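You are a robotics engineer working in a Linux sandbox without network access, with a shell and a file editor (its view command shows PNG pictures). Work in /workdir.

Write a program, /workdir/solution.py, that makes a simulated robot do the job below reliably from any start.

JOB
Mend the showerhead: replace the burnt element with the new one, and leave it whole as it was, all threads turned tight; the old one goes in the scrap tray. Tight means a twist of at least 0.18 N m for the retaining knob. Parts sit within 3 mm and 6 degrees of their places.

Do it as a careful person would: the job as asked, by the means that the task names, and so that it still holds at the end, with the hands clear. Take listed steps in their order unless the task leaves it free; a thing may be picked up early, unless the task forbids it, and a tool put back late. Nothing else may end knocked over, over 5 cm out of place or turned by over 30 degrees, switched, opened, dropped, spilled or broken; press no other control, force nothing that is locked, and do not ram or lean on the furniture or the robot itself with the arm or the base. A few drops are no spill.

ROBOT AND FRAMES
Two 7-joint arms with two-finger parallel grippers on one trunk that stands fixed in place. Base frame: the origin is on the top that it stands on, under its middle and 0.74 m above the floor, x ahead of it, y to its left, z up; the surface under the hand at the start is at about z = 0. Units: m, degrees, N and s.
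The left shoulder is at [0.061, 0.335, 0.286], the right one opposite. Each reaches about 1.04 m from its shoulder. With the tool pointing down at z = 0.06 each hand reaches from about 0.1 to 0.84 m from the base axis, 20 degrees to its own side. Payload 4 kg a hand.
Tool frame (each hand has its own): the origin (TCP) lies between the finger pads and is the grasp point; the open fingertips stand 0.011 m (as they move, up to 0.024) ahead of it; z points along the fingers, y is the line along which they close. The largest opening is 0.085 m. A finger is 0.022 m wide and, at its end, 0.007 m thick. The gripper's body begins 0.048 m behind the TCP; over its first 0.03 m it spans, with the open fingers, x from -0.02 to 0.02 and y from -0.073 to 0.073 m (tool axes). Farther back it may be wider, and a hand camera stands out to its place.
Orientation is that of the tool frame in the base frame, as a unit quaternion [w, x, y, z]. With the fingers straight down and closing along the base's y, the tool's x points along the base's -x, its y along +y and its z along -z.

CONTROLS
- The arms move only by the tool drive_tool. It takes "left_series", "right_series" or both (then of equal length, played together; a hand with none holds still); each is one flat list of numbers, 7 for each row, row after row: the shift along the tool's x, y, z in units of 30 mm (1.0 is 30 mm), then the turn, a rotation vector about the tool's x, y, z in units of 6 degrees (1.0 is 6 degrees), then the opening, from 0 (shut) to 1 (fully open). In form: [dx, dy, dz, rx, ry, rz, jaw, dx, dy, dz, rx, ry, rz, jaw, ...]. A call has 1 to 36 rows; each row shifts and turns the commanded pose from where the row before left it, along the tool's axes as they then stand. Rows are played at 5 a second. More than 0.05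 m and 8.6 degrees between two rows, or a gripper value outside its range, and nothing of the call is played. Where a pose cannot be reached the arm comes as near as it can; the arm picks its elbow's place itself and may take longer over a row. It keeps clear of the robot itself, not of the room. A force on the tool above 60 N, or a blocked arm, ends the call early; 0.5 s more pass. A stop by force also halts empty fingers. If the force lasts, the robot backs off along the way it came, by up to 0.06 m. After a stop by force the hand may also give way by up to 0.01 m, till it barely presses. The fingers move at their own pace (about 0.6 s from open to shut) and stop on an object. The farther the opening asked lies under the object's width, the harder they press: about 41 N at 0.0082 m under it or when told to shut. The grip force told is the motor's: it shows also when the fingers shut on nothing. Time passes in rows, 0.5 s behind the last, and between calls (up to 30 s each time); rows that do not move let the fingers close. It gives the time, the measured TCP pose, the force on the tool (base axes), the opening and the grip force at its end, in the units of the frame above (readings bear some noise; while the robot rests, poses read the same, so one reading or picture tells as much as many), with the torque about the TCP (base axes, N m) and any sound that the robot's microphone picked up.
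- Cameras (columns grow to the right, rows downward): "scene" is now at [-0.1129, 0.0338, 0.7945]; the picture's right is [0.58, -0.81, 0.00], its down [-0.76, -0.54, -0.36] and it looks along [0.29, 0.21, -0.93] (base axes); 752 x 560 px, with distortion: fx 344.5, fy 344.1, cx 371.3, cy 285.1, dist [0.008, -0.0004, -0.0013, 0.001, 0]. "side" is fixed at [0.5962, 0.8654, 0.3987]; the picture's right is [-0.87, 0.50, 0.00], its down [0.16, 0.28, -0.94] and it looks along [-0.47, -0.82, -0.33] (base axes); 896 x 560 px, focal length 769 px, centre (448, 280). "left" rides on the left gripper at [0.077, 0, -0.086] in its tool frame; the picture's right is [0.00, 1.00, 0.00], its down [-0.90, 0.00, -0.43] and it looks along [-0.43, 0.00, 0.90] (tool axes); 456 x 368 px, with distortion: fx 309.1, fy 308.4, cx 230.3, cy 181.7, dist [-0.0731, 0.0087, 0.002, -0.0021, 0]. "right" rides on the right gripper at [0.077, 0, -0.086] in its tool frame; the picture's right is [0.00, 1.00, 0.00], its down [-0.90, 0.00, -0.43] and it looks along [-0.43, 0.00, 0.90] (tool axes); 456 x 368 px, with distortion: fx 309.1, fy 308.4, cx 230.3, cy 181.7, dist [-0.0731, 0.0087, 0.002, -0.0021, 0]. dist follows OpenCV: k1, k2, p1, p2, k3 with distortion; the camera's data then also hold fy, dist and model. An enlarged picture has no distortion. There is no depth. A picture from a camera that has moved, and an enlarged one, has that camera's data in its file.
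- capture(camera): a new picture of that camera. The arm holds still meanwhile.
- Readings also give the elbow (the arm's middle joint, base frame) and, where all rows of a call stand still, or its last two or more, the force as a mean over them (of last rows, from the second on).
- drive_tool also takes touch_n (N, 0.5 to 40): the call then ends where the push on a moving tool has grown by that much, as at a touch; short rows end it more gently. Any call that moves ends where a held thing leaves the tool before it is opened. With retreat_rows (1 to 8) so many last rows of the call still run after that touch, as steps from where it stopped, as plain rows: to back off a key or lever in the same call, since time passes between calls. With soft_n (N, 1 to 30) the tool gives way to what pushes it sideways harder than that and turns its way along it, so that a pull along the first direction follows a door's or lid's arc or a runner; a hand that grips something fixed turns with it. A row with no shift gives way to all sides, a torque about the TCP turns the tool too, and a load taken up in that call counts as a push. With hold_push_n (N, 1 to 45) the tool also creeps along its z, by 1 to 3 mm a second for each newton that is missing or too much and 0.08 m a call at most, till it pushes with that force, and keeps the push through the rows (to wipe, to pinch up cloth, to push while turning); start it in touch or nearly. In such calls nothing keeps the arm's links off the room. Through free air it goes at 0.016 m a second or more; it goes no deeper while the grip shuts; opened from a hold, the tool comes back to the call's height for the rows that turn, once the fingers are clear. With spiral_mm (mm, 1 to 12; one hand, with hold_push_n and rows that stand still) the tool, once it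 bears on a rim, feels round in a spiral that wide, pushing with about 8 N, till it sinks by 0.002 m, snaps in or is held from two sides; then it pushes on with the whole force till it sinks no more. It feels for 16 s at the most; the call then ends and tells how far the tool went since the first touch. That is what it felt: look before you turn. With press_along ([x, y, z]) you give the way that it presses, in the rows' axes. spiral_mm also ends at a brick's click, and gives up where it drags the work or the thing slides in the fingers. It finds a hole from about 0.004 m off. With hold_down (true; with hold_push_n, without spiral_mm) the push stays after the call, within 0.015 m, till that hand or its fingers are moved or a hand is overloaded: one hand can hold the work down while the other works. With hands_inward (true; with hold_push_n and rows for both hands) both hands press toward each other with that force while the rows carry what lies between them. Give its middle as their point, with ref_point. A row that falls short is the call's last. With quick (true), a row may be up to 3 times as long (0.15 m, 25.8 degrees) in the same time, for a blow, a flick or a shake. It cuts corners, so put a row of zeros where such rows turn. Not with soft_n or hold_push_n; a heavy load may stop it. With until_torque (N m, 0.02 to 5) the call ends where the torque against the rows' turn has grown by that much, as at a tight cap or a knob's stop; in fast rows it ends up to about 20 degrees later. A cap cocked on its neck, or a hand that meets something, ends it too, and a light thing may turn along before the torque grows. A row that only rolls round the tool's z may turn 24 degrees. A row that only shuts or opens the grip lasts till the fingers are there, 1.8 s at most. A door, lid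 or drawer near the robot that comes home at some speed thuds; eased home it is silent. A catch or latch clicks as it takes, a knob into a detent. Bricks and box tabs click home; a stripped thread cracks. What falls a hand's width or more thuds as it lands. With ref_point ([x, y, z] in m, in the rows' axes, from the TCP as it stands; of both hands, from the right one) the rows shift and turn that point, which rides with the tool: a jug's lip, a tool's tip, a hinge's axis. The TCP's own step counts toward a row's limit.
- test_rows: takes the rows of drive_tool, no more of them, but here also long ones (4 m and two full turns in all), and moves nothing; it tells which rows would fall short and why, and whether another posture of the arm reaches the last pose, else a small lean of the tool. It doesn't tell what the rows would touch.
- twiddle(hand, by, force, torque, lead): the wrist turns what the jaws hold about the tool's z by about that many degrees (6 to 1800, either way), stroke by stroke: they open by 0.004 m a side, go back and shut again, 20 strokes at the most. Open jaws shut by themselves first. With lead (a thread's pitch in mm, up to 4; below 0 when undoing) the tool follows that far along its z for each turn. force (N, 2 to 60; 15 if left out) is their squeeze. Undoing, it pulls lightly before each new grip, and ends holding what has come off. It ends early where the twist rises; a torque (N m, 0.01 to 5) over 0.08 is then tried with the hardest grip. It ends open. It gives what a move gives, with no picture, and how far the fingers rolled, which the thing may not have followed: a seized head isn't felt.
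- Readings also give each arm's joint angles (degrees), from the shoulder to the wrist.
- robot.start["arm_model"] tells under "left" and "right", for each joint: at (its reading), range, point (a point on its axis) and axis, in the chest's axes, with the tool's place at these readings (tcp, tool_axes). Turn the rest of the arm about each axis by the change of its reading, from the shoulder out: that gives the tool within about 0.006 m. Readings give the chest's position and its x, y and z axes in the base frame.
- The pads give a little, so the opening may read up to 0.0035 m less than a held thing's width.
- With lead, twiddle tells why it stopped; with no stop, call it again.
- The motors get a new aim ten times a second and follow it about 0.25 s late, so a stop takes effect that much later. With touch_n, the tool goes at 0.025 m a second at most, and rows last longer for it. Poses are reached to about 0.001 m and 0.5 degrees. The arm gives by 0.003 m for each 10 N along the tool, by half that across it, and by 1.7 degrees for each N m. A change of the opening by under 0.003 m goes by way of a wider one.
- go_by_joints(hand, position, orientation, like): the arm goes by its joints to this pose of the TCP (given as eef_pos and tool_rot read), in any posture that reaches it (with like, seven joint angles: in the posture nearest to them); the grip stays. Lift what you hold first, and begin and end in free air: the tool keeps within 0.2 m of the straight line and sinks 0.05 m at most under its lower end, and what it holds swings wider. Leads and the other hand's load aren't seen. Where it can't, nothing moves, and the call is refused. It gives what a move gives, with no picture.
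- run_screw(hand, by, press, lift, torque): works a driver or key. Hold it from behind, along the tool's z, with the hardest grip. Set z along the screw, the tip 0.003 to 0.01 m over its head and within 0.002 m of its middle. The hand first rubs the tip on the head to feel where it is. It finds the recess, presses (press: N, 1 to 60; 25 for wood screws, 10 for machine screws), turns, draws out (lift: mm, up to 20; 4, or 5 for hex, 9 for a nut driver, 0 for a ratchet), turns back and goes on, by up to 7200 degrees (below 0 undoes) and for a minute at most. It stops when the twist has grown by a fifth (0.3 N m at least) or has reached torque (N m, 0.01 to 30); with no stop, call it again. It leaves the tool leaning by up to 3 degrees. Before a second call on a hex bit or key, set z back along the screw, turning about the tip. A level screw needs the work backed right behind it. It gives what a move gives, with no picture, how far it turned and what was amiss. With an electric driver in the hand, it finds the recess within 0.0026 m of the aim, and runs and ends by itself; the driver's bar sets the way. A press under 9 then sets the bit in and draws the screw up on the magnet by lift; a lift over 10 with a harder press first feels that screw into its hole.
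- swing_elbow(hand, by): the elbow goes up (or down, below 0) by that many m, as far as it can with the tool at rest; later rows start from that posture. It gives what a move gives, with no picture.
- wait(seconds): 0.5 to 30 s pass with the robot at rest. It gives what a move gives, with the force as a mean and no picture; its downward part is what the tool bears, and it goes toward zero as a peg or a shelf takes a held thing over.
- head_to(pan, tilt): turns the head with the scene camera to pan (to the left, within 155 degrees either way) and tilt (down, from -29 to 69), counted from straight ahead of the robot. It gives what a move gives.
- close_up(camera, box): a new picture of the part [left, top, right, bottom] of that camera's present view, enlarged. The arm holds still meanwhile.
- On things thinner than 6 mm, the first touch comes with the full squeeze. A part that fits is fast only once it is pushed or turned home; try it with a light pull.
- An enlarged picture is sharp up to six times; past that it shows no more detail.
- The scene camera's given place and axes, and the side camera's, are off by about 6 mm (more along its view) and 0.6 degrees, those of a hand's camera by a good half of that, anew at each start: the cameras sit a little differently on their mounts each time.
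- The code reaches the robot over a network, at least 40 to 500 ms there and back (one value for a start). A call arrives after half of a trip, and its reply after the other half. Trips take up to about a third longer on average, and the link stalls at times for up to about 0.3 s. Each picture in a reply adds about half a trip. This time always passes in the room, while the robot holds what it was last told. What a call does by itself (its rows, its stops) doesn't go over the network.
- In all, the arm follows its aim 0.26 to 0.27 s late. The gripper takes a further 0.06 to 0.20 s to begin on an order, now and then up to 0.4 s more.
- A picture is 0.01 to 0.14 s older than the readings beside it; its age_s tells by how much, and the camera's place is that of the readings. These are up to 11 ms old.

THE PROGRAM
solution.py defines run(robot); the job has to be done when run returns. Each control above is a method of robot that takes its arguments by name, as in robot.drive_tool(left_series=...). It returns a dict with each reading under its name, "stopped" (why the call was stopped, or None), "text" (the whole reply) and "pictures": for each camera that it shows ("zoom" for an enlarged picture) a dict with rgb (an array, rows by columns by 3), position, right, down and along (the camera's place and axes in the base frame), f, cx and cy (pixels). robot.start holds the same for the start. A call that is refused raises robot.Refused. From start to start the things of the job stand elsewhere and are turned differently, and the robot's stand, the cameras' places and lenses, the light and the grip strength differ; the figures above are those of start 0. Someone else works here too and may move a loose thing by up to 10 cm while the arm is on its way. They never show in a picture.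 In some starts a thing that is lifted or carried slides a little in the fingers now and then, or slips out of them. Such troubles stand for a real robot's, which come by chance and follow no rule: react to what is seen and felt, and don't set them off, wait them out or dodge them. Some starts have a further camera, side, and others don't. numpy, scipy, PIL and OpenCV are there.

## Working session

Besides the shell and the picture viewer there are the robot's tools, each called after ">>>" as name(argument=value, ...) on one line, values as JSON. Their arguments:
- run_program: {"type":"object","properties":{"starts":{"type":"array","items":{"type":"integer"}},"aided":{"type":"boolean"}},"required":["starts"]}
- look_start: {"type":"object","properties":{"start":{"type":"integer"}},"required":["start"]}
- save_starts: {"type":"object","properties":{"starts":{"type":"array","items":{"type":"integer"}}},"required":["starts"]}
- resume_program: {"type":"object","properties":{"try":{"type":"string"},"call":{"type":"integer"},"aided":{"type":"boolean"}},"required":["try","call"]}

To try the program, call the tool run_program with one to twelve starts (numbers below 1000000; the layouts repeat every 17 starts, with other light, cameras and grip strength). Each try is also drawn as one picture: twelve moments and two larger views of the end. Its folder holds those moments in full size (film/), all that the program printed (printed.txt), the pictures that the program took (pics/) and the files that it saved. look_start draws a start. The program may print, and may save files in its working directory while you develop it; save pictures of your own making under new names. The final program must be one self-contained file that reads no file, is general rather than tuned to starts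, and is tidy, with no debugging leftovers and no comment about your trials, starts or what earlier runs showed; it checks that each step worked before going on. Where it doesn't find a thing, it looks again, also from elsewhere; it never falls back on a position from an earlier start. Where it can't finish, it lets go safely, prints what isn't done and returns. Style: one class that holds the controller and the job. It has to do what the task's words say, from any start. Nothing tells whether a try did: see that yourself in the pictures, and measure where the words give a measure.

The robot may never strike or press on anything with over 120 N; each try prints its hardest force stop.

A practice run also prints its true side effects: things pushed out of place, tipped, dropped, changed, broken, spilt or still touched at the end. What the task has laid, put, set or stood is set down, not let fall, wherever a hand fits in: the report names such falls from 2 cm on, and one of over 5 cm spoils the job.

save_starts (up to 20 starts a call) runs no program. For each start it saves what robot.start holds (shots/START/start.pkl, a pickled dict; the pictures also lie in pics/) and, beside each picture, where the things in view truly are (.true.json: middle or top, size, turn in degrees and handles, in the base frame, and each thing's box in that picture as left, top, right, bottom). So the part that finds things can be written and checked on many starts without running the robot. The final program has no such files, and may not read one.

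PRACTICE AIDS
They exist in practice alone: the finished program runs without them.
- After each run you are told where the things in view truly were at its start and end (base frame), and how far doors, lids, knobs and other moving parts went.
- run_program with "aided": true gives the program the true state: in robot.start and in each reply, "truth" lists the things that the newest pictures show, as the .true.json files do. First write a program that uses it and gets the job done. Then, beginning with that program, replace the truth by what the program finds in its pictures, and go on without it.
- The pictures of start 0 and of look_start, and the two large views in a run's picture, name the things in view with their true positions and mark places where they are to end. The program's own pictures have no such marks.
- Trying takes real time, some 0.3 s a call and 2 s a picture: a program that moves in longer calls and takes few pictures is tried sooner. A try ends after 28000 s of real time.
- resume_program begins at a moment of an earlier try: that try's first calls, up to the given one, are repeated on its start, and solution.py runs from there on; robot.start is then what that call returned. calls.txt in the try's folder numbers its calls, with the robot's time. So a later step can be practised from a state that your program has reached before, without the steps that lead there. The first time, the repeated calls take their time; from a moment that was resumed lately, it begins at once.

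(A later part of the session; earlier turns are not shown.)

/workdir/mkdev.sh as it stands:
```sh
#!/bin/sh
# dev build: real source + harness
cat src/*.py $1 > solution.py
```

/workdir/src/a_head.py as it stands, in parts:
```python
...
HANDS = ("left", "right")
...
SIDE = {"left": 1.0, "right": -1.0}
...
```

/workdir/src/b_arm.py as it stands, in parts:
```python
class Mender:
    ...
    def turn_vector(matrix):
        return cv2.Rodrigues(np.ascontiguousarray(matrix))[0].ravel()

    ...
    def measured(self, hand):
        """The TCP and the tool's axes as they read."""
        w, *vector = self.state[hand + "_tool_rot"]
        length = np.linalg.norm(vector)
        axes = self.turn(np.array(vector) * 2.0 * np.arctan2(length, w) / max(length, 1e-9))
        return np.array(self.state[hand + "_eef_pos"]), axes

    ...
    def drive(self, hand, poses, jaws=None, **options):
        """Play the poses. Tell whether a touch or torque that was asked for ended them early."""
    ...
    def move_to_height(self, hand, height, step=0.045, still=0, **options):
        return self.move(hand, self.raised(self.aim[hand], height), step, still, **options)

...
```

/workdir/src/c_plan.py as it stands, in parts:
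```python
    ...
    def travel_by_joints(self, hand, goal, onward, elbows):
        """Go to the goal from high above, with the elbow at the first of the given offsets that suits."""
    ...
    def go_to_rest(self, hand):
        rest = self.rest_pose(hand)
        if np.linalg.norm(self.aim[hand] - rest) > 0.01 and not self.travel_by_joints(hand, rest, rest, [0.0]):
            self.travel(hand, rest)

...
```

>>> run_program(starts=[81,82,83,84,85,86,87,88,89,90,91,92])

```text
start 81: the program ran to its end; ended at 726 s after 308 calls; force stops 0; side effects: none; picture: runs/024_start81/film.png
truly, at the start (base frame, m): shower body middle [0.219, 0.152, 0.064], turned 168.0 degrees; spray rose middle [0.183, 0.16, 0.091], turned 168.0 degrees; new element middle [0.171, 0.287, 0.026], turned -170.0 degrees; retaining knob middle [0.183, 0.16, 0.125], turned 168.0 degrees; shower scrap top [0.204, -0.115, 0.004], turned -86.0 degrees; leaflet middle [0.603, 0.036, 0.133], turned -88.0 degrees; small orange t-shirt middle [0.379, 0.43, 0.023]; scrap tray middle [0.204, -0.115, 0.011], turned -86.0 degrees; red lead middle [0.413, 0.564, 0.002]; red plug middle [0.298, 0.545, 0.006], turned 55.0 degrees; black plug middle [0.348, 0.603, 0.006], turned -75.0 degrees; red plug middle [0.298, 0.583, 0.006], turned -84.0 degrees; black plug middle [0.348, 0.641, 0.006], turned -70.0 degrees; black lead middle [0.462, 0.622, 0.002]; yellow plug middle [0.298, 0.661, 0.006], turned 69.0 degrees; small yellow t-shirt middle [0.374, -0.253, 0.021]
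truly, at the end (base frame, m): shower body middle [0.215, 0.153, 0.064], turned 169.0 degrees; spray rose middle [0.179, 0.159, 0.091], turned 167.0 degrees; new element middle [0.179, 0.16, 0.052], turned -111.0 degrees; retaining knob middle [0.179, 0.16, 0.125], turned 140.0 degrees; burnt element middle [0.2, -0.11, 0.026], turned 159.0 degrees; shower scrap top [0.204, -0.115, 0.004], turned -86.0 degrees; black plug middle [0.348, 0.603, 0.006], turned -75.0 degrees; red plug middle [0.298, 0.545, 0.006], turned 55.0 degrees; red plug middle [0.298, 0.583, 0.006], turned -84.0 degrees; white plug middle [0.298, -0.5, 0.006], turned 89.0 degrees; blue plug middle [0.348, -0.481, 0.006], turned 86.0 degrees; black plug middle [0.348, 0.641, 0.006], turned -70.0 degrees; red lead middle [0.413, 0.564, 0.002]; small orange t-shirt middle [0.379, 0.43, 0.023]; yellow plug middle [0.298, 0.661, 0.006], turned 69.0 degrees; blue plug middle [0.348, -0.443, 0.006], turned -75.0 degrees
194 Trouble: the fingers met something on the way down to the chamber.
END 11 of 11

start 82: the program ran to its end; ended at 751 s after 327 calls; force stops 0; side effects: none; picture: runs/024_start82/film.png
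truly, at the start (base frame, m): shower body middle [0.219, 0.027, 0.064], turned 145.0 degrees; spray rose middle [0.19, 0.048, 0.091], turned 145.0 degrees; new element middle [0.036, 0.171, 0.022], turned -125.0 degrees; retaining knob middle [0.19, 0.048, 0.125], turned 145.0 degrees; shower scrap top [0.192, -0.237, 0.004], turned -92.0 degrees; leaflet middle [0.585, 0.012, 0.133], turned -95.0 degrees; small yellow t-shirt middle [0.374, -0.353, 0.021]; small orange t-shirt middle [0.379, 0.33, 0.023]; spares tray middle [0.215, 0.217, 0.011], turned -89.0 degrees; scrap tray middle [0.192, -0.237, 0.011], turned -92.0 degrees
truly, at the end (base frame, m): shower body middle [0.219, 0.027, 0.064], turned 149.0 degrees; spray rose middle [0.188, 0.045, 0.091], turned 151.0 degrees; new element middle [0.188, 0.045, 0.052], turned -86.0 degrees; retaining knob middle [0.188, 0.045, 0.125], turned 25.0 degrees; burnt element middle [0.21, -0.219, 0.026], turned 158.0 degrees; shower scrap top [0.192, -0.237, 0.004], turned -92.0 degrees; black plug middle [0.348, 0.541, 0.006], turned -70.0 degrees; blue plug middle [0.348, -0.543, 0.006], turned -75.0 degrees; blue plug middle [0.348, -0.581, 0.006], turned 86.0 degrees; yellow plug middle [0.298, 0.561, 0.006], turned 69.0 degrees; green plug middle [0.298, -0.523, 0.006], turned -79.0 degrees; white plug middle [0.298, -0.6, 0.006], turned 89.0 degrees; green plug middle [0.298, -0.485, 0.006], turned -77.0 degrees; red plug middle [0.298, 0.483, 0.006], turned -84.0 degrees; yellow lead middle [0.412, 0.58, 0.002]; green lead middle [0.412, -0.504, 0.002]
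148 Trouble: the right arm was stopped: stopped in row 12 (right hand): the held thing left the tool; the commanded pose is now the measured one.
END 11 of 11

start 83: the program ran to its end; ended at 653 s after 311 calls; force stops 0; side effects: none; picture: runs/024_start83/film.png
truly, at the start (base frame, m): shower body middle [0.174, 0.104, 0.064], turned -163.0 degrees; spray rose middle [0.14, 0.093, 0.091], turned -163.0 degrees; new element middle [0.139, 0.234, 0.022], turned 94.0 degrees; retaining knob middle [0.14, 0.093, 0.125], turned -163.0 degrees; shower scrap top [0.246, -0.134, 0.004], turned -86.0 degrees; small orange t-shirt middle [0.429, 0.43, 0.023]; red lead middle [0.463, 0.564, 0.002]; black lead middle [0.512, 0.622, 0.002]; black plug middle [0.398, 0.603, 0.006], turned -75.0 degrees; red plug middle [0.348, 0.545, 0.006], turned 55.0 degrees; leaflet middle [0.614, 0.096, 0.133], turned -90.0 degrees; red plug middle [0.348, 0.583, 0.006], turned -84.0 degrees; black plug middle [0.398, 0.641, 0.006], turned -70.0 degrees; yellow lead middle [0.462, 0.68, 0.002]; scrap tray middle [0.246, -0.134, 0.011], turned -86.0 degrees; yellow plug middle [0.348, 0.661, 0.006], turned 69.0 degrees
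truly, at the end (base frame, m): shower body middle [0.173, 0.107, 0.064], turned -165.0 degrees; spray rose middle [0.138, 0.098, 0.091], turned -163.0 degrees; new element middle [0.138, 0.098, 0.052], turned 164.0 degrees; retaining knob middle [0.138, 0.098, 0.125], turned 166.0 degrees; burnt element middle [0.241, -0.121, 0.026], turned 153.0 degrees; shower scrap top [0.246, -0.134, 0.004], turned -86.0 degrees; red plug middle [0.348, 0.545, 0.006], turned 55.0 degrees; red plug middle [0.348, 0.583, 0.006], turned -84.0 degrees; white plug middle [0.348, -0.5, 0.006], turned 89.0 degrees; black plug middle [0.398, 0.603, 0.006], turned -75.0 degrees; blue plug middle [0.398, -0.481, 0.006], turned 86.0 degrees; black plug middle [0.398, 0.641, 0.006], turned -70.0 degrees; yellow plug middle [0.348, 0.661, 0.006], turned 69.0 degrees; small orange t-shirt middle [0.429, 0.43, 0.023]; blue plug middle [0.398, -0.443, 0.006], turned -75.0 degrees; red lead middle [0.463, 0.564, 0.002]
END 11 of 11

start 84: the program ran to its end; ended at 647 s after 301 calls; force stops 0; side effects: none; picture: runs/024_start84/film.png
truly, at the start (base frame, m): shower body middle [0.203, 0.185, 0.064], turned 172.0 degrees; spray rose middle [0.168, 0.19, 0.091], turned 172.0 degrees; new element middle [0.293, 0.352, 0.026], turned -31.0 degrees; retaining knob middle [0.168, 0.19, 0.125], turned 172.0 degrees; shower scrap top [0.234, -0.086, 0.004], turned -78.0 degrees; black plug middle [0.398, 0.653, 0.006], turned -75.0 degrees; black plug middle [0.398, 0.691, 0.006], turned -70.0 degrees; red plug middle [0.348, 0.633, 0.006], turned -84.0 degrees; red lead middle [0.463, 0.614, 0.002]; red plug middle [0.348, 0.595, 0.006], turned 55.0 degrees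; yellow plug middle [0.348, 0.711, 0.006], turned 69.0 degrees; small orange t-shirt middle [0.429, 0.48, 0.023]; black lead middle [0.512, 0.672, 0.002]; yellow lead middle [0.462, 0.73, 0.002]; yellow plug middle [0.348, 0.749, 0.006], turned -80.0 degrees; leaflet middle [0.632, 0.001, 0.133], turned -93.0 degrees
truly, at the end (base frame, m): shower body middle [0.203, 0.185, 0.064], turned 173.0 degrees; spray rose middle [0.167, 0.189, 0.091], turned 173.0 degrees; new element middle [0.168, 0.189, 0.052], turned -21.0 degrees; retaining knob middle [0.168, 0.189, 0.125], turned -92.0 degrees; burnt element middle [0.229, -0.1, 0.026], turned 5.0 degrees; shower scrap top [0.234, -0.086, 0.004], turned -78.0 degrees; red plug middle [0.348, 0.595, 0.006], turned 55.0 degrees; small orange t-shirt middle [0.429, 0.48, 0.023]; red plug middle [0.348, 0.633, 0.006], turned -84.0 degrees; black plug middle [0.398, 0.653, 0.006], turned -75.0 degrees; white plug middle [0.348, -0.45, 0.006], turned 89.0 degrees; blue plug middle [0.398, -0.431, 0.006], turned 86.0 degrees; black plug middle [0.398, 0.691, 0.006], turned -70.0 degrees; red lead middle [0.463, 0.614, 0.002]; yellow plug middle [0.348, 0.711, 0.006], turned 69.0 degrees; blue plug middle [0.398, -0.393, 0.006], turned -75.0 degrees
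END 11 of 11

start 85: the program ran to its end; ended at 597 s after 327 calls; force stops 0; side effects: none; picture: runs/024_start85/film.png
truly, at the start (base frame, m): shower body middle [0.152, 0.166, 0.064], turned 133.0 degrees; spray rose middle [0.127, 0.192, 0.091], turned 133.0 degrees; new element middle [0.263, 0.438, 0.026], turned -4.0 degrees; retaining knob middle [0.127, 0.192, 0.125], turned 133.0 degrees; shower scrap top [0.237, -0.074, 0.004], turned -88.0 degrees; leaflet middle [0.598, 0.156, 0.133], turned -89.0 degrees; small orange t-shirt middle [0.429, 0.48, 0.023]; scrap tray middle [0.237, -0.074, 0.011], turned -88.0 degrees; spares tray middle [0.245, 0.416, 0.011], turned -103.0 degrees; red plug middle [0.348, 0.595, 0.006], turned 55.0 degrees; small yellow t-shirt middle [0.424, -0.203, 0.021]; red plug middle [0.348, 0.633, 0.006], turned -84.0 degrees; red lead middle [0.463, 0.614, 0.002]; black plug middle [0.398, 0.653, 0.006], turned -75.0 degrees; black plug middle [0.398, 0.691, 0.006], turned -70.0 degrees; black lead middle [0.512, 0.672, 0.002]
truly, at the end (base frame, m): shower body middle [0.152, 0.166, 0.064], turned 134.0 degrees; heating chamber middle [0.13, 0.035, 0.026], turned 131.0 degrees; strainer disc middle [0.43, 0.065, 0.008], turned 111.0 degrees; spray rose middle [0.336, 0.186, 0.025], turned 129.0 degrees; new element middle [0.416, 0.242, 0.022], turned -16.0 degrees; retaining knob middle [0.25, 0.24, 0.009], turned -162.0 degrees; burnt element middle [0.239, -0.07, 0.026], turned 167.0 degrees; shower scrap top [0.237, -0.074, 0.004], turned -88.0 degrees; red plug middle [0.348, 0.595, 0.006], turned 55.0 degrees; small orange t-shirt middle [0.429, 0.48, 0.023]; red plug middle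 [0.348, 0.633, 0.006], turned -84.0 degrees; black plug middle [0.398, 0.653, 0.006], turned -75.0 degrees; white plug middle [0.348, -0.45, 0.006], turned 89.0 degrees; blue plug middle [0.398, -0.431, 0.006], turned 86.0 degrees; black plug middle [0.398, 0.691, 0.006], turned -70.0 degrees; red lead middle [0.463, 0.614, 0.002]
241 Trouble: the new element did not go onto the rod.
260 Trouble: the new element did not go onto the rod.
279 Trouble: the new element did not go onto the rod.
298 Trouble: the new element did not go onto the rod.
317 Trouble: the new element did not go onto the rod.
END 6 of 11

start 86: the program ran to its end; ended at 923 s after 467 calls; force stops 0; side effects: shower element is still touched; picture: runs/024_start86/film.png
truly, at the start (base frame, m): shower body middle [0.279, -0.052, 0.064], turned -150.0 degrees; spray rose middle [0.248, -0.07, 0.091], turned -150.0 degrees; new element middle [0.162, 0.221, 0.026], turned -37.0 degrees; retaining knob middle [0.248, -0.07, 0.125], turned -150.0 degrees; shower scrap top [0.188, -0.278, 0.004], turned -89.0 degrees; leaflet middle [0.58, -0.007, 0.133], turned -90.0 degrees; small orange t-shirt middle [0.379, 0.28, 0.023]; small yellow t-shirt middle [0.374, -0.403, 0.021]; scrap tray middle [0.188, -0.278, 0.011], turned -89.0 degrees; spares tray middle [0.2, 0.17, 0.011], turned -90.0 degrees; green plug middle [0.298, -0.535, 0.006], turned -77.0 degrees; red lead middle [0.413, 0.414, 0.002]; green lead middle [0.412, -0.554, 0.002]; red plug middle [0.298, 0.395, 0.006], turned 55.0 degrees; green plug middle [0.298, -0.573, 0.006], turned -79.0 degrees
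truly, at the end (base frame, m): shower body middle [0.245, -0.541, 0.173], turned 110.0 degrees; heating chamber middle [0.074, 0.101, 0.026], turned -118.0 degrees; strainer disc middle [0.329, 0.111, 0.008], turned -146.0 degrees; spray rose middle [0.37, -0.155, 0.025], turned -175.0 degrees; new element middle [0.232, -0.506, 0.168], turned -168.0 degrees; retaining knob middle [0.296, -0.219, 0.009], turned 144.0 degrees; burnt element middle [0.186, -0.261, 0.026], turned -112.0 degrees; shower scrap top [0.187, -0.278, 0.004], turned -89.0 degrees; green plug middle [0.298, -0.535, 0.006], turned -77.0 degrees; green plug middle [0.298, -0.573, 0.006], turned -79.0 degrees; blue plug middle [0.348, -0.593, 0.006], turned -75.0 degrees; white plug middle [0.298, -0.65, 0.006], turned 89.0 degrees; small yellow t-shirt middle [0.374, -0.403, 0.021]; blue plug middle [0.348, -0.631, 0.006], turned 86.0 degrees; green lead middle [0.412, -0.554, 0.002]; yellow plug middle [0.298, 0.549, 0.006], turned -80.0 degrees
228 Trouble: the showerhead could not be found.
285 Trouble: the showerhead could not be found.
342 Trouble: the showerhead could not be found.
399 Trouble: the showerhead could not be found.
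456 Trouble: the showerhead could not be found.
467 Trouble: the new element could not be set down.
END 6 of 11

start 87: the program ran to its end; ended at 681 s after 287 calls; force stops 0; side effects: none; picture: runs/024_start87/film.png
truly, at the start (base frame, m): shower body middle [0.255, -0.097, 0.064], turned -146.0 degrees; spray rose middle [0.226, -0.117, 0.091], turned -146.0 degrees; new element middle [0.204, 0.25, 0.022], turned 43.0 degrees; retaining knob middle [0.226, -0.117, 0.125], turned -146.0 degrees; shower scrap top [0.211, -0.294, 0.004], turned -102.0 degrees; leaflet middle [0.563, -0.154, 0.133], turned -89.0 degrees; small yellow t-shirt middle [0.374, -0.453, 0.021]; small orange t-shirt middle [0.379, 0.23, 0.023]; maize cup middle [0.88, 0.08, 0.168], turned 0.0 degrees; bean cup middle [0.88, -0.07, 0.168], turned 0.0 degrees; scrap tray middle [0.211, -0.294, 0.011], turned -102.0 degrees; green lead middle [0.412, -0.604, 0.002]; green plug middle [0.298, -0.585, 0.006], turned -77.0 degrees; green plug middle [0.298, -0.623, 0.006], turned -79.0 degrees; blue plug middle [0.348, -0.643, 0.006], turned -75.0 degrees; red lead middle [0.413, 0.364, 0.002]
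truly, at the end (base frame, m): shower body middle [0.253, -0.096, 0.064], turned -145.0 degrees; spray rose middle [0.223, -0.117, 0.091], turned -145.0 degrees; new element middle [0.223, -0.117, 0.052], turned 48.0 degrees; retaining knob middle [0.223, -0.117, 0.125], turned -161.0 degrees; shower scrap top [0.211, -0.294, 0.004], turned -102.0 degrees; green plug middle [0.298, -0.585, 0.006], turned -77.0 degrees; small yellow t-shirt middle [0.374, -0.453, 0.021]; green plug middle [0.298, -0.623, 0.006], turned -79.0 degrees; yellow plug middle [0.298, 0.499, 0.006], turned -80.0 degrees; blue plug middle [0.348, -0.643, 0.006], turned -75.0 degrees; green lead middle [0.412, -0.604, 0.002]; yellow plug middle [0.298, 0.461, 0.006], turned 69.0 degrees; black plug middle [0.348, 0.441, 0.006], turned -70.0 degrees; yellow lead middle [0.412, 0.48, 0.002]; blue plug middle [0.348, -0.681, 0.006], turned 86.0 degrees; white plug middle [0.298, -0.7, 0.006], turned 89.0 degrees
END 11 of 11

start 88: the program ran to its end; ended at 723 s after 315 calls; force stops 0; side effects: none; picture: runs/024_start88/film.png
truly, at the start (base frame, m): shower body middle [0.209, 0.107, 0.064], turned -164.0 degrees; spray rose middle [0.175, 0.098, 0.091], turned -164.0 degrees; new element middle [0.217, 0.225, 0.022], turned 133.0 degrees; retaining knob middle [0.175, 0.098, 0.125], turned -164.0 degrees; shower scrap top [0.257, -0.089, 0.004], turned -106.0 degrees; small orange t-shirt middle [0.429, 0.43, 0.023]; red plug middle [0.348, 0.545, 0.006], turned 55.0 degrees; red lead middle [0.463, 0.564, 0.002]; black plug middle [0.398, 0.603, 0.006], turned -75.0 degrees; red plug middle [0.348, 0.583, 0.006], turned -84.0 degrees; leaflet middle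 [0.592, 0.078, 0.133], turned -72.0 degrees; black plug middle [0.398, 0.641, 0.006], turned -70.0 degrees; black lead middle [0.512, 0.622, 0.002]; yellow plug middle [0.348, 0.661, 0.006], turned 69.0 degrees; scrap tray middle [0.257, -0.089, 0.011], turned -106.0 degrees; yellow lead middle [0.462, 0.68, 0.002]
truly, at the end (base frame, m): shower body middle [0.206, 0.108, 0.064], turned -164.0 degrees; spray rose middle [0.171, 0.098, 0.091], turned -164.0 degrees; new element middle [0.172, 0.098, 0.052], turned 134.0 degrees; retaining knob middle [0.172, 0.098, 0.125], turned 177.0 degrees; burnt element middle [0.27, -0.09, 0.026], turned -169.0 degrees; shower scrap top [0.257, -0.089, 0.004], turned -106.0 degrees; red plug middle [0.348, 0.545, 0.006], turned 55.0 degrees; red plug middle [0.348, 0.583, 0.006], turned -84.0 degrees; white plug middle [0.348, -0.5, 0.006], turned 89.0 degrees; black plug middle [0.398, 0.603, 0.006], turned -75.0 degrees; blue plug middle [0.398, -0.481, 0.006], turned 86.0 degrees; black plug middle [0.398, 0.641, 0.006], turned -70.0 degrees; yellow plug middle [0.348, 0.661, 0.006], turned 69.0 degrees; small orange t-shirt middle [0.429, 0.43, 0.023]; blue plug middle [0.398, -0.443, 0.006], turned -75.0 degrees; red lead middle [0.463, 0.564, 0.002]
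231 Trouble: the fingers missed the rose.
END 11 of 11

start 89: the program ran to its end; ended at 636 s after 283 calls; force stops 0; side effects: none; picture: runs/024_start89/film.png
truly, at the start (base frame, m): shower body middle [0.313, -0.088, 0.064], turned -155.0 degrees; spray rose middle [0.28, -0.103, 0.091], turned -155.0 degrees; new element middle [0.237, 0.16, 0.026], turned -145.0 degrees; retaining knob middle [0.28, -0.103, 0.125], turned -155.0 degrees; shower scrap top [0.227, -0.286, 0.004], turned -96.0 degrees; small yellow t-shirt middle [0.374, -0.453, 0.021]; green lead middle [0.412, -0.604, 0.002]; leaflet middle [0.576, -0.139, 0.133], turned -93.0 degrees; blue lead middle [0.462, -0.662, 0.002]; green plug middle [0.298, -0.585, 0.006], turned -77.0 degrees; blue plug middle [0.348, -0.643, 0.006], turned -75.0 degrees; green plug middle [0.298, -0.623, 0.006], turned -79.0 degrees; blue plug middle [0.348, -0.681, 0.006], turned 86.0 degrees; small orange t-shirt middle [0.379, 0.23, 0.023]; scrap tray middle [0.227, -0.286, 0.011], turned -96.0 degrees; white plug middle [0.298, -0.7, 0.006], turned 89.0 degrees
truly, at the end (base frame, m): shower body middle [0.313, -0.086, 0.064], turned -155.0 degrees; spray rose middle [0.28, -0.1, 0.091], turned -156.0 degrees; new element middle [0.28, -0.101, 0.052], turned -170.0 degrees; retaining knob middle [0.28, -0.101, 0.125], turned -146.0 degrees; burnt element middle [0.25, -0.28, 0.026], turned -26.0 degrees; shower scrap top [0.227, -0.286, 0.004], turned -96.0 degrees; green plug middle [0.298, -0.585, 0.006], turned -77.0 degrees; small yellow t-shirt middle [0.374, -0.453, 0.021]; green plug middle [0.298, -0.623, 0.006], turned -79.0 degrees; yellow plug middle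 [0.298, 0.499, 0.006], turned -80.0 degrees; blue plug middle [0.348, -0.643, 0.006], turned -75.0 degrees; green lead middle [0.412, -0.604, 0.002]; yellow plug middle [0.298, 0.461, 0.006], turned 69.0 degrees; black plug middle [0.348, 0.441, 0.006], turned -70.0 degrees; yellow lead middle [0.412, 0.48, 0.002]; blue plug middle [0.348, -0.681, 0.006], turned 86.0 degrees
END 11 of 11

start 90: the program ran to its end; ended at 822 s after 408 calls; force stops 0; side effects: none; picture: runs/024_start90/film.png
truly, at the start (base frame, m): shower body middle [0.15, 0.158, 0.064], turned 157.0 degrees; spray rose middle [0.117, 0.172, 0.091], turned 157.0 degrees; new element middle [0.266, 0.512, 0.022], turned -116.0 degrees; retaining knob middle [0.117, 0.172, 0.125], turned 157.0 degrees; shower scrap top [0.245, -0.078, 0.004], turned -91.0 degrees; small orange t-shirt middle [0.429, 0.48, 0.023]; red lead middle [0.463, 0.614, 0.002]; black plug middle [0.398, 0.653, 0.006], turned -75.0 degrees; red plug middle [0.348, 0.595, 0.006], turned 55.0 degrees; black lead middle [0.512, 0.672, 0.002]; red plug middle [0.348, 0.633, 0.006], turned -84.0 degrees; black plug middle [0.398, 0.691, 0.006], turned -70.0 degrees; leaflet middle [0.655, 0.089, 0.133], turned -90.0 degrees; scrap tray middle [0.245, -0.078, 0.011], turned -91.0 degrees; yellow lead middle [0.462, 0.73, 0.002]; yellow plug middle [0.348, 0.711, 0.006], turned 69.0 degrees
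truly, at the end (base frame, m): shower body middle [0.14, 0.158, 0.064], turned 164.0 degrees; strainer disc middle [0.106, 0.167, 0.09], turned 158.0 degrees; spray rose middle [0.106, 0.167, 0.091], turned 157.0 degrees; new element middle [0.105, 0.168, 0.052], turned -153.0 degrees; retaining knob middle [0.105, 0.168, 0.125], turned 127.0 degrees; burnt element middle [0.25, -0.07, 0.026], turned -174.0 degrees; shower scrap top [0.245, -0.078, 0.004], turned -91.0 degrees; red plug middle [0.348, 0.595, 0.006], turned 55.0 degrees; small orange t-shirt middle [0.429, 0.48, 0.023]; red plug middle [0.348, 0.633, 0.006], turned -84.0 degrees; black plug middle [0.398, 0.653, 0.006], turned -75.0 degrees; white plug middle [0.348, -0.45, 0.006], turned 89.0 degrees; blue plug middle [0.398, -0.431, 0.006], turned 86.0 degrees; black plug middle [0.398, 0.691, 0.006], turned -70.0 degrees; red lead middle [0.463, 0.614, 0.002]; yellow plug middle [0.348, 0.711, 0.006], turned 69.0 degrees
220 Trouble: the new element did not go onto the rod.
239 Trouble: the new element did not go onto the rod.
274 Trouble: the chamber did not go onto the rod.
END 11 of 11

start 91: the program ran to its end; ended at 575 s after 288 calls; force stops 0; side effects: none; picture: runs/024_start91/film.png
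truly, at the start (base frame, m): shower body middle [0.182, 0.018, 0.064], turned -161.0 degrees; spray rose middle [0.148, 0.007, 0.091], turned -161.0 degrees; new element middle [0.056, 0.24, 0.022], turned 126.0 degrees; retaining knob middle [0.148, 0.007, 0.125], turned -161.0 degrees; shower scrap top [0.211, -0.191, 0.004], turned -94.0 degrees; small orange t-shirt middle [0.379, 0.33, 0.023]; leaflet middle [0.538, -0.034, 0.133], turned -89.0 degrees; red lead middle [0.413, 0.464, 0.002]; red plug middle [0.298, 0.445, 0.006], turned 55.0 degrees; scrap tray middle [0.211, -0.191, 0.011], turned -94.0 degrees; black lead middle [0.462, 0.522, 0.002]; spares tray middle [0.219, 0.229, 0.011], turned -84.0 degrees; black plug middle [0.348, 0.503, 0.006], turned -75.0 degrees; red plug middle [0.298, 0.483, 0.006], turned -84.0 degrees; small yellow t-shirt middle [0.374, -0.353, 0.021]; black plug middle [0.348, 0.541, 0.006], turned -70.0 degrees
truly, at the end (base frame, m): shower body middle [0.184, 0.02, 0.064], turned -163.0 degrees; heating chamber middle [0.235, -0.071, 0.026], turned -155.0 degrees; strainer disc middle [0.068, -0.135, 0.008], turned -162.0 degrees; spray rose middle [0.362, -0.121, 0.025], turned -144.0 degrees; new element middle [0.056, 0.24, 0.022], turned 126.0 degrees; retaining knob middle [0.298, -0.04, 0.009], turned -165.0 degrees; burnt element middle [0.208, -0.2, 0.026], turned -176.0 degrees; shower scrap top [0.211, -0.192, 0.004], turned -94.0 degrees; blue plug middle [0.348, -0.543, 0.006], turned -75.0 degrees; black plug middle [0.348, 0.541, 0.006], turned -70.0 degrees; blue plug middle [0.348, -0.581, 0.006], turned 86.0 degrees; yellow plug middle [0.298, 0.561, 0.006], turned 69.0 degrees; green plug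 middle [0.298, -0.523, 0.006], turned -79.0 degrees; black plug middle [0.348, 0.503, 0.006], turned -75.0 degrees; yellow plug middle [0.298, 0.599, 0.006], turned -80.0 degrees; white plug middle [0.298, -0.6, 0.006], turned 89.0 degrees
186 Trouble: the new element could not be picked up.
211 Trouble: the new element could not be picked up.
236 Trouble: the new element could not be picked up.
261 Trouble: the new element could not be picked up.
286 Trouble: the new element could not be picked up.
END 6 of 11

start 92: the program ran to its end; ended at 631 s after 285 calls; force stops 0; side effects: none; picture: runs/024_start92/film.png
truly, at the start (base frame, m): shower body middle [0.232, -0.089, 0.064], turned -133.0 degrees; spray rose middle [0.208, -0.115, 0.091], turned -133.0 degrees; new element middle [0.203, 0.141, 0.026], turned 161.0 degrees; retaining knob middle [0.208, -0.115, 0.125], turned -133.0 degrees; shower scrap top [0.226, -0.293, 0.004], turned -84.0 degrees; small yellow t-shirt middle [0.374, -0.453, 0.021]; green lead middle [0.412, -0.604, 0.002]; leaflet middle [0.603, -0.088, 0.133], turned -88.0 degrees; green plug middle [0.298, -0.585, 0.006], turned -77.0 degrees; blue plug middle [0.348, -0.643, 0.006], turned -75.0 degrees; blue lead middle [0.462, -0.662, 0.002]; green plug middle [0.298, -0.623, 0.006], turned -79.0 degrees; blue plug middle [0.348, -0.681, 0.006], turned 86.0 degrees; scrap tray middle [0.226, -0.293, 0.011], turned -84.0 degrees; white plug middle [0.298, -0.7, 0.006], turned 89.0 degrees
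truly, at the end (base frame, m): shower body middle [0.233, -0.09, 0.064], turned -135.0 degrees; spray rose middle [0.208, -0.115, 0.091], turned -135.0 degrees; new element middle [0.207, -0.115, 0.052], turned 142.0 degrees; retaining knob middle [0.207, -0.115, 0.125], turned -157.0 degrees; burnt element middle [0.247, -0.3, 0.026], turned -129.0 degrees; shower scrap top [0.226, -0.293, 0.004], turned -84.0 degrees; green plug middle [0.298, -0.585, 0.006], turned -77.0 degrees; small yellow t-shirt middle [0.374, -0.453, 0.021]; yellow plug middle [0.298, 0.499, 0.006], turned -80.0 degrees; green plug middle [0.298, -0.623, 0.006], turned -79.0 degrees; blue plug middle [0.348, -0.643, 0.006], turned -75.0 degrees; green lead middle [0.412, -0.604, 0.002]; yellow plug middle [0.298, 0.461, 0.006], turned 69.0 degrees; black plug middle [0.348, 0.441, 0.006], turned -70.0 degrees; yellow lead middle [0.412, 0.48, 0.002]; blue plug middle [0.348, -0.681, 0.006], turned 86.0 degrees
END 11 of 11
```

```bash
cd /workdir; for s in 85 86; do echo == $s; sed -n '/STEP 5/,$p' runs/024_start$s/log.txt | cut -c1-190 | head -48; done
```

```text
== 85
156  354.6 STEP 5 move the burnt element to the scrap tray right
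160  358.9  see body [126.6 192.4  -0. ] moved [-0.2  0.5 -0. ] 0.89 172 
162  360.8  see body [126.9 192.   -0.1] moved [ 0.3 -0.4 -0.1] 0.93 172 
162  360.8  plan right (2.32, 0.22, 30.0, 167, array([ 83., 191.]))
166  369.8  see body [126.7 192.1  -0.1] moved [-0.2  0.1 -0.1] 0.93 172 
170  375.2  see body [126.7 192.3  -0.1] moved [ 0.   0.1 -0.1] 0.93 172 
173  382.3  grasp right burnt element [167.3   0. ] [-0.2 -0.  54. ] 0.0318 [0.7, -0.3, 0.9]
174  384.1 HEARD ['heard: pop']
184  399.7  held burnt element [-0.2  0.6 64.1] 0.0 
186  404.4  lower [240.  -69.4  68.1] [200.3   0. ] -1.9 [0.6, 0.7, 0.3]
187  405.8  letgo burnt element [240.4 -70.3   2.1]
189  407.6 STEP 6 put on the new element right
194  417.1  see new element [268.7 436.8   5.9] moved [0.8 1.9 3.9] 0.91 79 
203  429.9  mount left 4 [-3.1 -2.   5.6 -2.2 -3.8 -2.8]
204  429.9  see new element [264.2 438.2   1.9] moved [-3.7  3.3 -0.1] 0.9 80 
207  439.1  grasp left new element [226.8 -15. ] [13.9  0.  48.3] 0.0316 [0.7, -0.7, -0.2]
211  452.5  held new element [13.5  0.5 48.5] -15.0 
213  457.7  lower [419.3 240.1  50.3] [215.9 -15. ] -2.1 [-0.3, -0.3, 0.7]
214  458.9  letgo new element [419.2 240.5  -2.1]
219  469.1  see new element [419.  240.7   0. ] moved [-0.3  0.2  0. ] 0.93 78 
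222  474.6  grasp right new element [217.8   0. ] [ 2.6  0.  54.6] 0.0317 [0.0, 0.1, 0.4]
225  479.2  see body [126.9 192.3  -0.1] moved [ 0.1  0.1 -0.1] 0.93 152 
226  479.2  held new element [ 2.4  0.5 55. ] -0.0 
228  483.2  lower [124.9 190.9  85. ] [227.3  -0. ] 97.8 [-0.6, -0.6, 1.0]
231  485.8  see body [126.9 192.2  -0.2] moved [ 0.  -0.1 -0.2] 0.92 153 
232  485.8  held new element [ 2.8  0.5 54.7] -0.0 
234  489.6  lower [124.6 190.6  84.7] [227.3  -0. ] 98.1 [0.5, -1.0, 0.3]
237  492.3  see body [126.7 192.3  -0.2] moved [-0.1  0.  -0.2] 0.93 152 
238  492.3  held new element [ 2.5  0.6 54.8] -0.0 
240  496.0  lower [124.6 190.9  84.8] [227.3  -0. ] 97.9 [-0.6, 0.3, -0.1]
241  497.2 TROUBLE the new element did not go onto the rod
244  499.1  see body [126.8 192.3  -0.2] moved [ 0.   0.1 -0.2] 0.94 152 
245  499.1  held new element [ 2.5  0.3 54.7] -0.0 
247  502.9  lower [124.9 190.7  84.7] [227.3  -0. ] 97.9 [-1.2, 0.6, 0.7]
250  505.6  see body [127.1 192.3  -0.2] moved [ 0.3 -0.  -0.2] 0.92 155 
251  505.6  held new element [ 2.7  0.5 54.9] -0.0 
253  509.4  lower [124.9 190.6  84.9] [227.3  -0. ] 97.8 [0.9, -0.6, 1.4]
256  512.3  see body [126.9 192.1  -0.2] moved [-0.2 -0.2 -0.2] 0.93 152 
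257  512.3  held new element [ 2.3  0.7 54.8] -0.0 
259  516.1  lower [124.9 190.9  84.8] [227.3  -0. ] 98.0 [-0.5, 0.4, 0.9]
260  517.3 TROUBLE the new element did not go onto the rod
263  519.2  see body [127.  192.2  -0.2] moved [ 0.1  0.  -0.2] 0.94 152 
264  519.2  held new element [ 2.4  0.4 54.9] -0.0 
266  523.0  lower [125.  190.6  84.9] [227.3  -0. ] 97.6 [-0.2, -0.2, 1.3]
269  525.8  see body [126.8 192.4  -0.1] moved [-0.1  0.2 -0.1] 0.93 152 
270  525.8  held new element [ 2.5  0.5 54.6] -0.0 
272  529.5  lower [124.8 190.9  84.6] [227.3  -0. ] 98.1 [0.4, 0.4, 0.0]
275  532.2  see body [126.6 192.3  -0.2] moved [-0.2 -0.  -0.2] 0.93 152 
== 86
127  322.0 STEP 5 move the burnt element to the scrap tray right
131  326.6  see body [247.7 -71.    0. ] moved [-0.3  0.6  0. ] 0.89 172 
133  328.9  see body [247.9 -71.5  -0.1] moved [ 0.2 -0.4 -0.1] 0.93 172 
133  328.9  plan right (4.33, 0.0, 30.0, 166, array([ 70., 310.]))
137  337.9  see body [248.1 -71.4  -0.1] moved [ 0.2  0.1 -0.1] 0.93 172 
141  343.6  see body [248.1 -71.4  -0.1] moved [-0.1  0.  -0.1] 0.94 172 
144  350.9  grasp right burnt element [166.4   0. ] [ 0.3  0.  53.7] 0.0318 [-0.2, 1.5, 1.0]
145  352.8 HEARD ['heard: pop']
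155  369.1  held burnt element [ 0.6  0.6 53.6] 0.0 
157  374.7  lower [ 206.1 -252.5   60. ] [203.3 -20. ] -0.0 [0.7, -0.3, 2.3]
158  376.2  letgo burnt element [ 189.7 -260.2    9.5]
160  378.2 STEP 6 put on the new element right
162  381.9  see new element [162.2 220.7   3.9] moved [1.6 1.8 1.9] 0.92 79 
165  387.8  grasp right new element [239.6   0. ] [-0.1 -0.  53.8] 0.0316 [0.6, -0.1, 0.6]
168  392.6  see body [247.8 -71.6  -0.2] moved [-0.3 -0.2 -0.2] 0.91 153 
169  392.6  held new element [ 1.   0.3 59.2] 0.0 
171  401.9 HEARD ['heard: snap']
171  401.9  lower [246.8 -71.9  89.2] [214.4   0. ] 4.4 [-1.0, 0.1, 1.8]
175  409.0  NOSEE body [233.6 -65.4   0. ] moved [-14.2   6.1   0. ] 0.17 145 
214  472.9 REFUSED go_by_joints it found no way there; nothing moved
215  472.9 REFUSED go_by_joints it found no way there; nothing moved
228  496.4 TROUBLE the showerhead could not be found
232  508.4  NOSEE body [242.2 -87.7  -0. ] moved [ -5.6 -16.2  -0. ] 0.15 136 
271  570.5 REFUSED go_by_joints it found no way there; nothing moved
272  570.5 REFUSED go_by_joints it found no way there; nothing moved
285  593.9 TROUBLE the showerhead could not be found
289  606.0  NOSEE body [241.2 -87.4  -0. ] moved [ -6.6 -15.9  -0. ] 0.14 133 
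319  652.5  find body [ 157.1 -496.7   -6. ] 0.51 29
328  669.1 REFUSED go_by_joints it found no way there; nothing moved
329  669.1 REFUSED go_by_joints it found no way there; nothing moved
342  692.4 TROUBLE the showerhead could not be found
346  704.6  NOSEE body [237.7 -84.3   0. ] moved [-10.1 -12.7   0. ] 0.16 132 
385  767.7 REFUSED go_by_joints it found no way there; nothing moved
386  767.7 REFUSED go_by_joints it found no way there; nothing moved
399  791.0 TROUBLE the showerhead could not be found
403  803.0  NOSEE body [239.1 -83.7  -0. ] moved [ -8.7 -12.1  -0. ] 0.16 132 
442  865.0 REFUSED go_by_joints it found no way there; nothing moved
443  865.0 REFUSED go_by_joints it found no way there; nothing moved
456  887.7 TROUBLE the showerhead could not be found
461  905.6  NOTBARE [170.  50.   0.]
463  909.5  NOTBARE [280.  50.   0.]
465  916.2  NOTBARE [ 525. -315.    0.]
467  922.3  NOTBARE [ 235. -510.    0.]
467  922.3 TROUBLE the new element could not be set down
467  922.3 END 6
```

```bash
cd /workdir; for s in 90; do echo == $s; sed -n '/STEP 6/,/STEP 8/p' runs/024_start$s/log.txt | cut -c1-150 | head -70; done; echo == 91;  sed -n '/STEP 6/,$p' runs/024_start91/log.txt | cut -c1-150 | head -24
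```

```text
== 90
168  368.7 STEP 6 put on the new element right
173  377.4  see new element [263.7 514.7   0.2] moved [-2.6 -2.3 -1.8] 0.89 80 
182  390.7  mount left 4 [ 2.9 -0.4 -2.3 -3.9 -3.3  2.8]
183  390.7  see new element [264.5 513.1   1.7] moved [-1.8 -4.  -0.3] 0.91 80 
186  400.2  grasp left new element [197.2   0. ] [-0.4  0.  54. ] 0.0319 [-0.6, -0.3, -0.2]
190  407.2  held new element [-1.8 -0.5 54.2] -0.0 
192  412.1  lower [356.4 -21.3  54.2] [150.1  -0. ] 1.5 [0.0, 0.0, 1.3]
193  413.3  letgo new element [352.7 -19.    1.5]
198  422.9  see new element [353.9 -20.5   0.2] moved [ 1.2 -1.5  0.2] 0.93 77 
201  428.1  grasp right new element [206.7   0. ] [ 2.2  0.  54.5] 0.0311 [-0.1, 0.3, 0.2]
204  432.7  see body [116.9 172.3  -0.1] moved [ 0.2  0.1 -0.1] 0.94 156 
205  432.7  held new element [ 3.8  0.1 54.3] 0.0 
207  436.7  lower [113.7 170.2  84.3] [213.6   0. ] 98.4 [-0.2, -1.0, 1.0]
210  439.4  see body [116.3 172.4  -0.2] moved [-0.6  0.1 -0.2] 0.92 152 
211  439.4  held new element [ 2.9 -0.7 54.5] 0.0 
213  443.2  lower [114.3 170.3  84.5] [213.6   0. ] 98.2 [0.3, -0.8, 1.2]
216  446.0  see body [116.7 172.4  -0.1] moved [ 0.4  0.  -0.1] 0.94 152 
217  446.0  held new element [ 3.1 -0.2 54.3] 0.0 
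219  449.8  lower [114.2 170.5  84.3] [213.6   0. ] 98.3 [-0.7, -0.8, 0.9]
220  451.0 TROUBLE the new element did not go onto the rod
223  453.0  see body [116.7 172.5  -0.1] moved [ 0.   0.1 -0.1] 0.95 152 
224  453.0  held new element [ 3.4 -0.5 54.3] 0.0 
226  457.0  lower [114.1 170.2  84.3] [213.6   0. ] 96.7 [-0.3, -0.2, -0.3]
229  459.7  see body [115.  171.8  -0.1] moved [-1.7 -0.7 -0.1] 0.92 150 
230  459.7  held new element [ 3.3 -0.1 54.3] 0.0 
232  463.6  lower [112.3 169.9  84.3] [213.6   0. ] 98.1 [-0.5, -0.1, 0.4]
235  466.4  see body [115.1 172.   -0.2] moved [ 0.1  0.2 -0.2] 0.93 152 
236  466.4  held new element [ 3.4 -0.2 54.7] 0.0 
238  470.4  lower [112.3 169.9  84.7] [213.6   0. ] 98.0 [0.7, -0.4, 0.6]
239  471.6 TROUBLE the new element did not go onto the rod
242  473.5  see body [115.4 171.9  -0.1] moved [ 0.3 -0.1 -0.1] 0.93 152 
243  473.5  held new element [ 3.5 -0.5 54.1] 0.0 
245  482.3 HEARD ['heard: snap']
245  482.3  lower [112.8 169.6  84.1] [213.6   0. ] 0.3 [-0.2, -0.5, 1.2]
247  485.6  letgo new element [112.8 171.7  30.2]
249  487.5  see body [113.  171.3  -0.2] moved [-2.3 -0.6 -0.2] 0.94 172 
250  487.5  onrod new element 0.85 72 [ 0.1 -0.  -0. ] 
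250  487.5 STEP 7 put on the chamber right
252  490.0  see chamber [145.   31.   -0.1] moved [ 0.   0.1 -0.1] 0.89 90 
255  496.2  grasp right chamber [236.7   0. ] [ 3.  0. 58.] 0.0472 [0.2, 0.2, 0.6]
258  500.1  see body [112.9 171.5  -0. ] moved [-0.1  0.2 -0. ] 0.89 111 
259  500.1  held chamber [ 2.9 -0.2 57.4] -0.0 
261  506.5  lower [110.6 169.7  87.4] [213.6  -0. ] 51.7 [-0.7, -0.9, 0.7]
264  510.4  see body [112.5 171.4  -0. ] moved [-0.4 -0.1 -0. ] 0.89 111 
265  510.4  held chamber [ 2.1 -0.5 57.8] -0.0 
267  516.6  lower [111.1 169.9  87.8] [213.6  -0. ] 48.6 [-0.1, -0.1, 0.1]
270  520.6  see body [111.2 171.1  -0.2] moved [-1.3 -0.4 -0.2] 0.86 113 
271  520.6  held chamber [ 3.   0.1 58.4] -0.0 
273  527.1  lower [108.7 169.4  88.4] [213.6  -0. ] 48.6 [0.0, -0.5, 0.0]
274  529.6 TROUBLE the chamber did not go onto the rod
277  531.5  see body [109.1 170.   -0.1] moved [-2.1 -1.  -0.1] 0.93 104 
278  531.5  held chamber [ 2.2 -0.1 58. ] -0.0 
280  537.7  lower [107.3 168.7  88. ] [213.6  -0. ] 50.9 [-0.2, -0.3, 0.6]
283  541.6  see body [109.  170.1  -0.2] moved [-0.1  0.  -0.2] 0.9 109 
284  541.6  held chamber [ 2.2 -0.3 58.3] -0.0 
286  550.3  lower [107.3 168.6  88.3] [213.6  -0. ] -0.4 [-0.8, -0.2, 0.4]
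287  551.5  letgo chamber [105.6 169.5  29.6]
289  553.4  see body [106.6 169.4   0. ] moved [-2.4 -0.7  0. ] 0.94 168 
290  553.4  onrod chamber 0.95 83 [-0.2  0.   0.1] 
290  553.4 STEP 8 put on the strainer right
== 91
161  391.3 STEP 6 put on the new element left
163  395.4  NOSEE new element [ 58.8 238.3   2. ] moved [-4.4 -3.2 -0. ] 0.9 15 
166  398.8  find new element [ 58.8 238.8   2.4] 0.89 75
168  402.2  NOSEE new element [ 42.7 223.5   1. ] moved [-16.1 -15.4  -1. ] 0.0 0 
171  405.6  find new element [ 58.9 237.9   7.3] 0.88 74
173  408.9  NOSEE new element [ 42.8 222.5   1. ] moved [-16.1 -15.4  -1. ] 0.0 0 
176  412.0  find new element [ 58.7 238.9   2.4] 0.89 74
178  415.4  NOSEE new element [ 58.1 239.    1. ] moved [-0.6  0.1 -1. ] 0.0 0 
181  418.7  find new element [ 58.7 237.7   7.3] 0.89 74
183  421.9  NOSEE new element [ 42.7 222.4   1. ] moved [-16.  -15.4  -1. ] 0.0 0 
186  425.2  find new element [ 58.9 239.2   2.4] 0.89 74
186  425.2 TROUBLE the new element could not be picked up
188  428.4  NOSEE new element [ 42.8 223.8   1. ] moved [-16.1 -15.4  -1. ] 0.0 0 
191  431.8  find new element [ 58.7 238.8   2.5] 0.88 74
193  435.1  NOSEE new element [ 42.6 223.4   1. ] moved [-16.1 -15.4  -1. ] 0.0 0 
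196  438.4  find new element [ 58.7 238.8   2.4] 0.89 74
198  441.6  NOSEE new element [ 42.6 223.4   1. ] moved [-16.1 -15.4  -1. ] 0.0 0 
201  445.0  find new element [ 58.8 238.1   7. ] 0.91 74
203  448.2  NOSEE new element [ 42.7 222.7   1. ] moved [-16.1 -15.4  -1. ] 0.0 0 
206  451.6  find new element [ 58.7 239.1   2.4] 0.89 74
208  455.0  NOSEE new element [ 42.6 223.7   1. ] moved [-16.1 -15.4  -1. ] 0.0 0 
211  460.1  find new element [ 58.5 240.4  -3.3] 0.9 74
211  460.1 TROUBLE the new element could not be picked up
213  463.3  NOSEE new element [ 42.4 225.    1. ] moved [-16.1 -15.4  -1. ] 0.0 0 
```

```bash
cd /workdir; for d in runs/024_start*; do echo -n "${d##*start}: "; grep -h " grasp " $d/log.txt | sed -E 's/.* grasp (l|r)[a-z]* (...)[a-z ]*\[([^]]*)\] \[ *([-0-9.]+) .*/\1\2:\4/' | tr '\n' ' '; echo; done; sed -n '186,228p' runs/024_start85/calls.txt | cut -c1-200
```

```text
81: rkno:-0.3 rros:0.8 rstr:-0.6 rcha:-0.2 rbur:0.4 rnew:24.1 rnew:0.8 rcha:-0.1 rstr:0.8 rros:0.2 rkno:1.2 
82: rkno:0.5 rros:0.9 rstr:0.2 rcha:-1.1 rbur:-0.1 rbur:-0.1 rnew:-0.2 rcha:-0.1 rstr:-0.7 rros:-1.3 rkno:-0.6 
83: rkno:0.2 rros:-0.4 rstr:0.4 rcha:0.4 rbur:0.3 rnew:12.8 rnew:-0.4 rcha:-0.1 rstr:-0.3 rros:-0.4 rkno:-0.3 
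84: rkno:0.1 rros:0. rstr:-0.5 rcha:-0.6 rbur:-0.5 rnew:-12.7 rnew:0.9 rcha:0.7 rstr:0.7 rros:1.1 rkno:1.5 
85: rkno:-0.2 rros:-0.8 rstr:0.2 rcha:-0.2 rbur:-0.2 lnew:13.9 rnew:2.6 
86: rkno:-0.1 rros:-0.3 rstr:0.2 rcha:-0.1 rbur:0.3 rnew:-0.1 
87: rkno:0.1 rros:0.1 rstr:1. rcha:0. rbur:0.3 rnew:-0.5 rcha:-0.2 rstr:0.4 rros:0.3 rkno:1.8 
88: rkno:0.1 rros:-0.6 rstr:-0.7 rcha:-0.7 rbur:-0.1 rnew:-0.2 rcha:-0.2 rstr:-8.8 rstr:0.5 rros:0.2 rkno:0.2 
89: rkno:-0.1 rros:-0.6 rstr:0.5 rcha:0.7 rbur:0.1 rnew:-0.9 rcha:-1. rstr:-0.2 rros:-0.5 rkno:-0.3 
90: rkno:-0.1 rros:0.1 rstr:-0. rcha:0.1 rbur:0.5 lnew:-0.4 rnew:2.2 rcha:3. lstr:0.6 rstr:-0.4 rros:0.9 rkno:0.9 
91: lkno:0.4 lros:-0.3 lstr:-0.1 lcha:-1.3 lbur:0.2 
92: rkno:-0. rros:0.3 rstr:0.1 rcha:0. rbur:0.2 rnew:-0.2 rcha:-0.5 rstr:-0.1 rros:-0.2 rkno:0. 
186 404.4 s drive_tool
187 405.8 s drive_tool
188 407.6 s drive_tool
189 407.7 s capture
190 409.1 s drive_tool
191 414.6 s go_by_joints
192 415.4 s drive_tool
193 417.1 s drive_tool
194 417.2 s close_up
195 419.1 s drive_tool
196 419.1 s close_up
197 420.5 s drive_tool
198 420.6 s close_up
199 423.1 s drive_tool
200 423.2 s close_up
201 427.3 s drive_tool
202 427.4 s close_up
203 429.9 s drive_tool
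204 433.6 s close_up
205 435.6 s drive_tool
206 437.4 s drive_tool
207 439.1 s drive_tool
208 440.6 s drive_tool
209 452.5 s drive_tool
210 452.6 s capture
211 452.8 s close_up
212 455.2 s drive_tool
213 457.7 s drive_tool
214 458.9 s drive_tool
215 460.5 s drive_tool
216 463.5 s go_by_joints
217 464.3 s drive_tool
218 469.1 s drive_tool
219 469.2 s close_up
220 471.4 s drive_tool
221 473.2 s drive_tool
222 474.6 s drive_tool
223 476.0 s drive_tool
224 479.2 s drive_tool
225 479.3 s close_up
226 479.7 s close_up
227 481.1 s drive_tool
228 483.2 s drive_tool
```

```bash
cd /workdir; cat > d3.py <<'E'


np.set_printoptions(precision=2, suppress=True, linewidth=200, legacy='1.25')
class T(Mender):
    def err(s, hand):
        t, a = s.measured(hand); t0, a0 = s.sent[hand]
        return np.r_[(t - t0) * 1000, np.degrees(s.turn_vector(a @ a0.T))]
    def go_by_joints(s, hand, pose, joints):
        r = super().go_by_joints(hand, pose, joints)
        e = s.err(hand); txt = s.state['text']
        E = []
        for k in range(5):
            p = s.aim[hand]
            s.drive(hand, [p + [0, 0, .001 * (i % 2 == 0), 0, 0] for i in range(6)]); E.append(s.err(hand))
        with open('log.txt', 'a') as f:
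            print('J', hand, e, 'then', np.mean(E[1:], 0), 'sd', np.std(E[1:], 0), file=f)
            if not hasattr(s, 'told'): print(txt[:900], file=f); s.told = 1
        return r
def run(robot):
    m = T(robot)
    for hand in HANDS: m.move_to_height(hand, .36)
    for hand in HANDS: m.go_to_rest(hand)
    for hand in HANDS:
        for x, y, z, yaw in ((.25, .05, .28, 200), (.2, .3, .3, 150)):
            p = np.array([x, y * SIDE[hand], z, yaw, 0.])
            m.travel_by_joints(hand, p, p, [0.]); m.go_to_rest(hand)
E
./mkdev.sh d3.py
```

```text
(no output)
```

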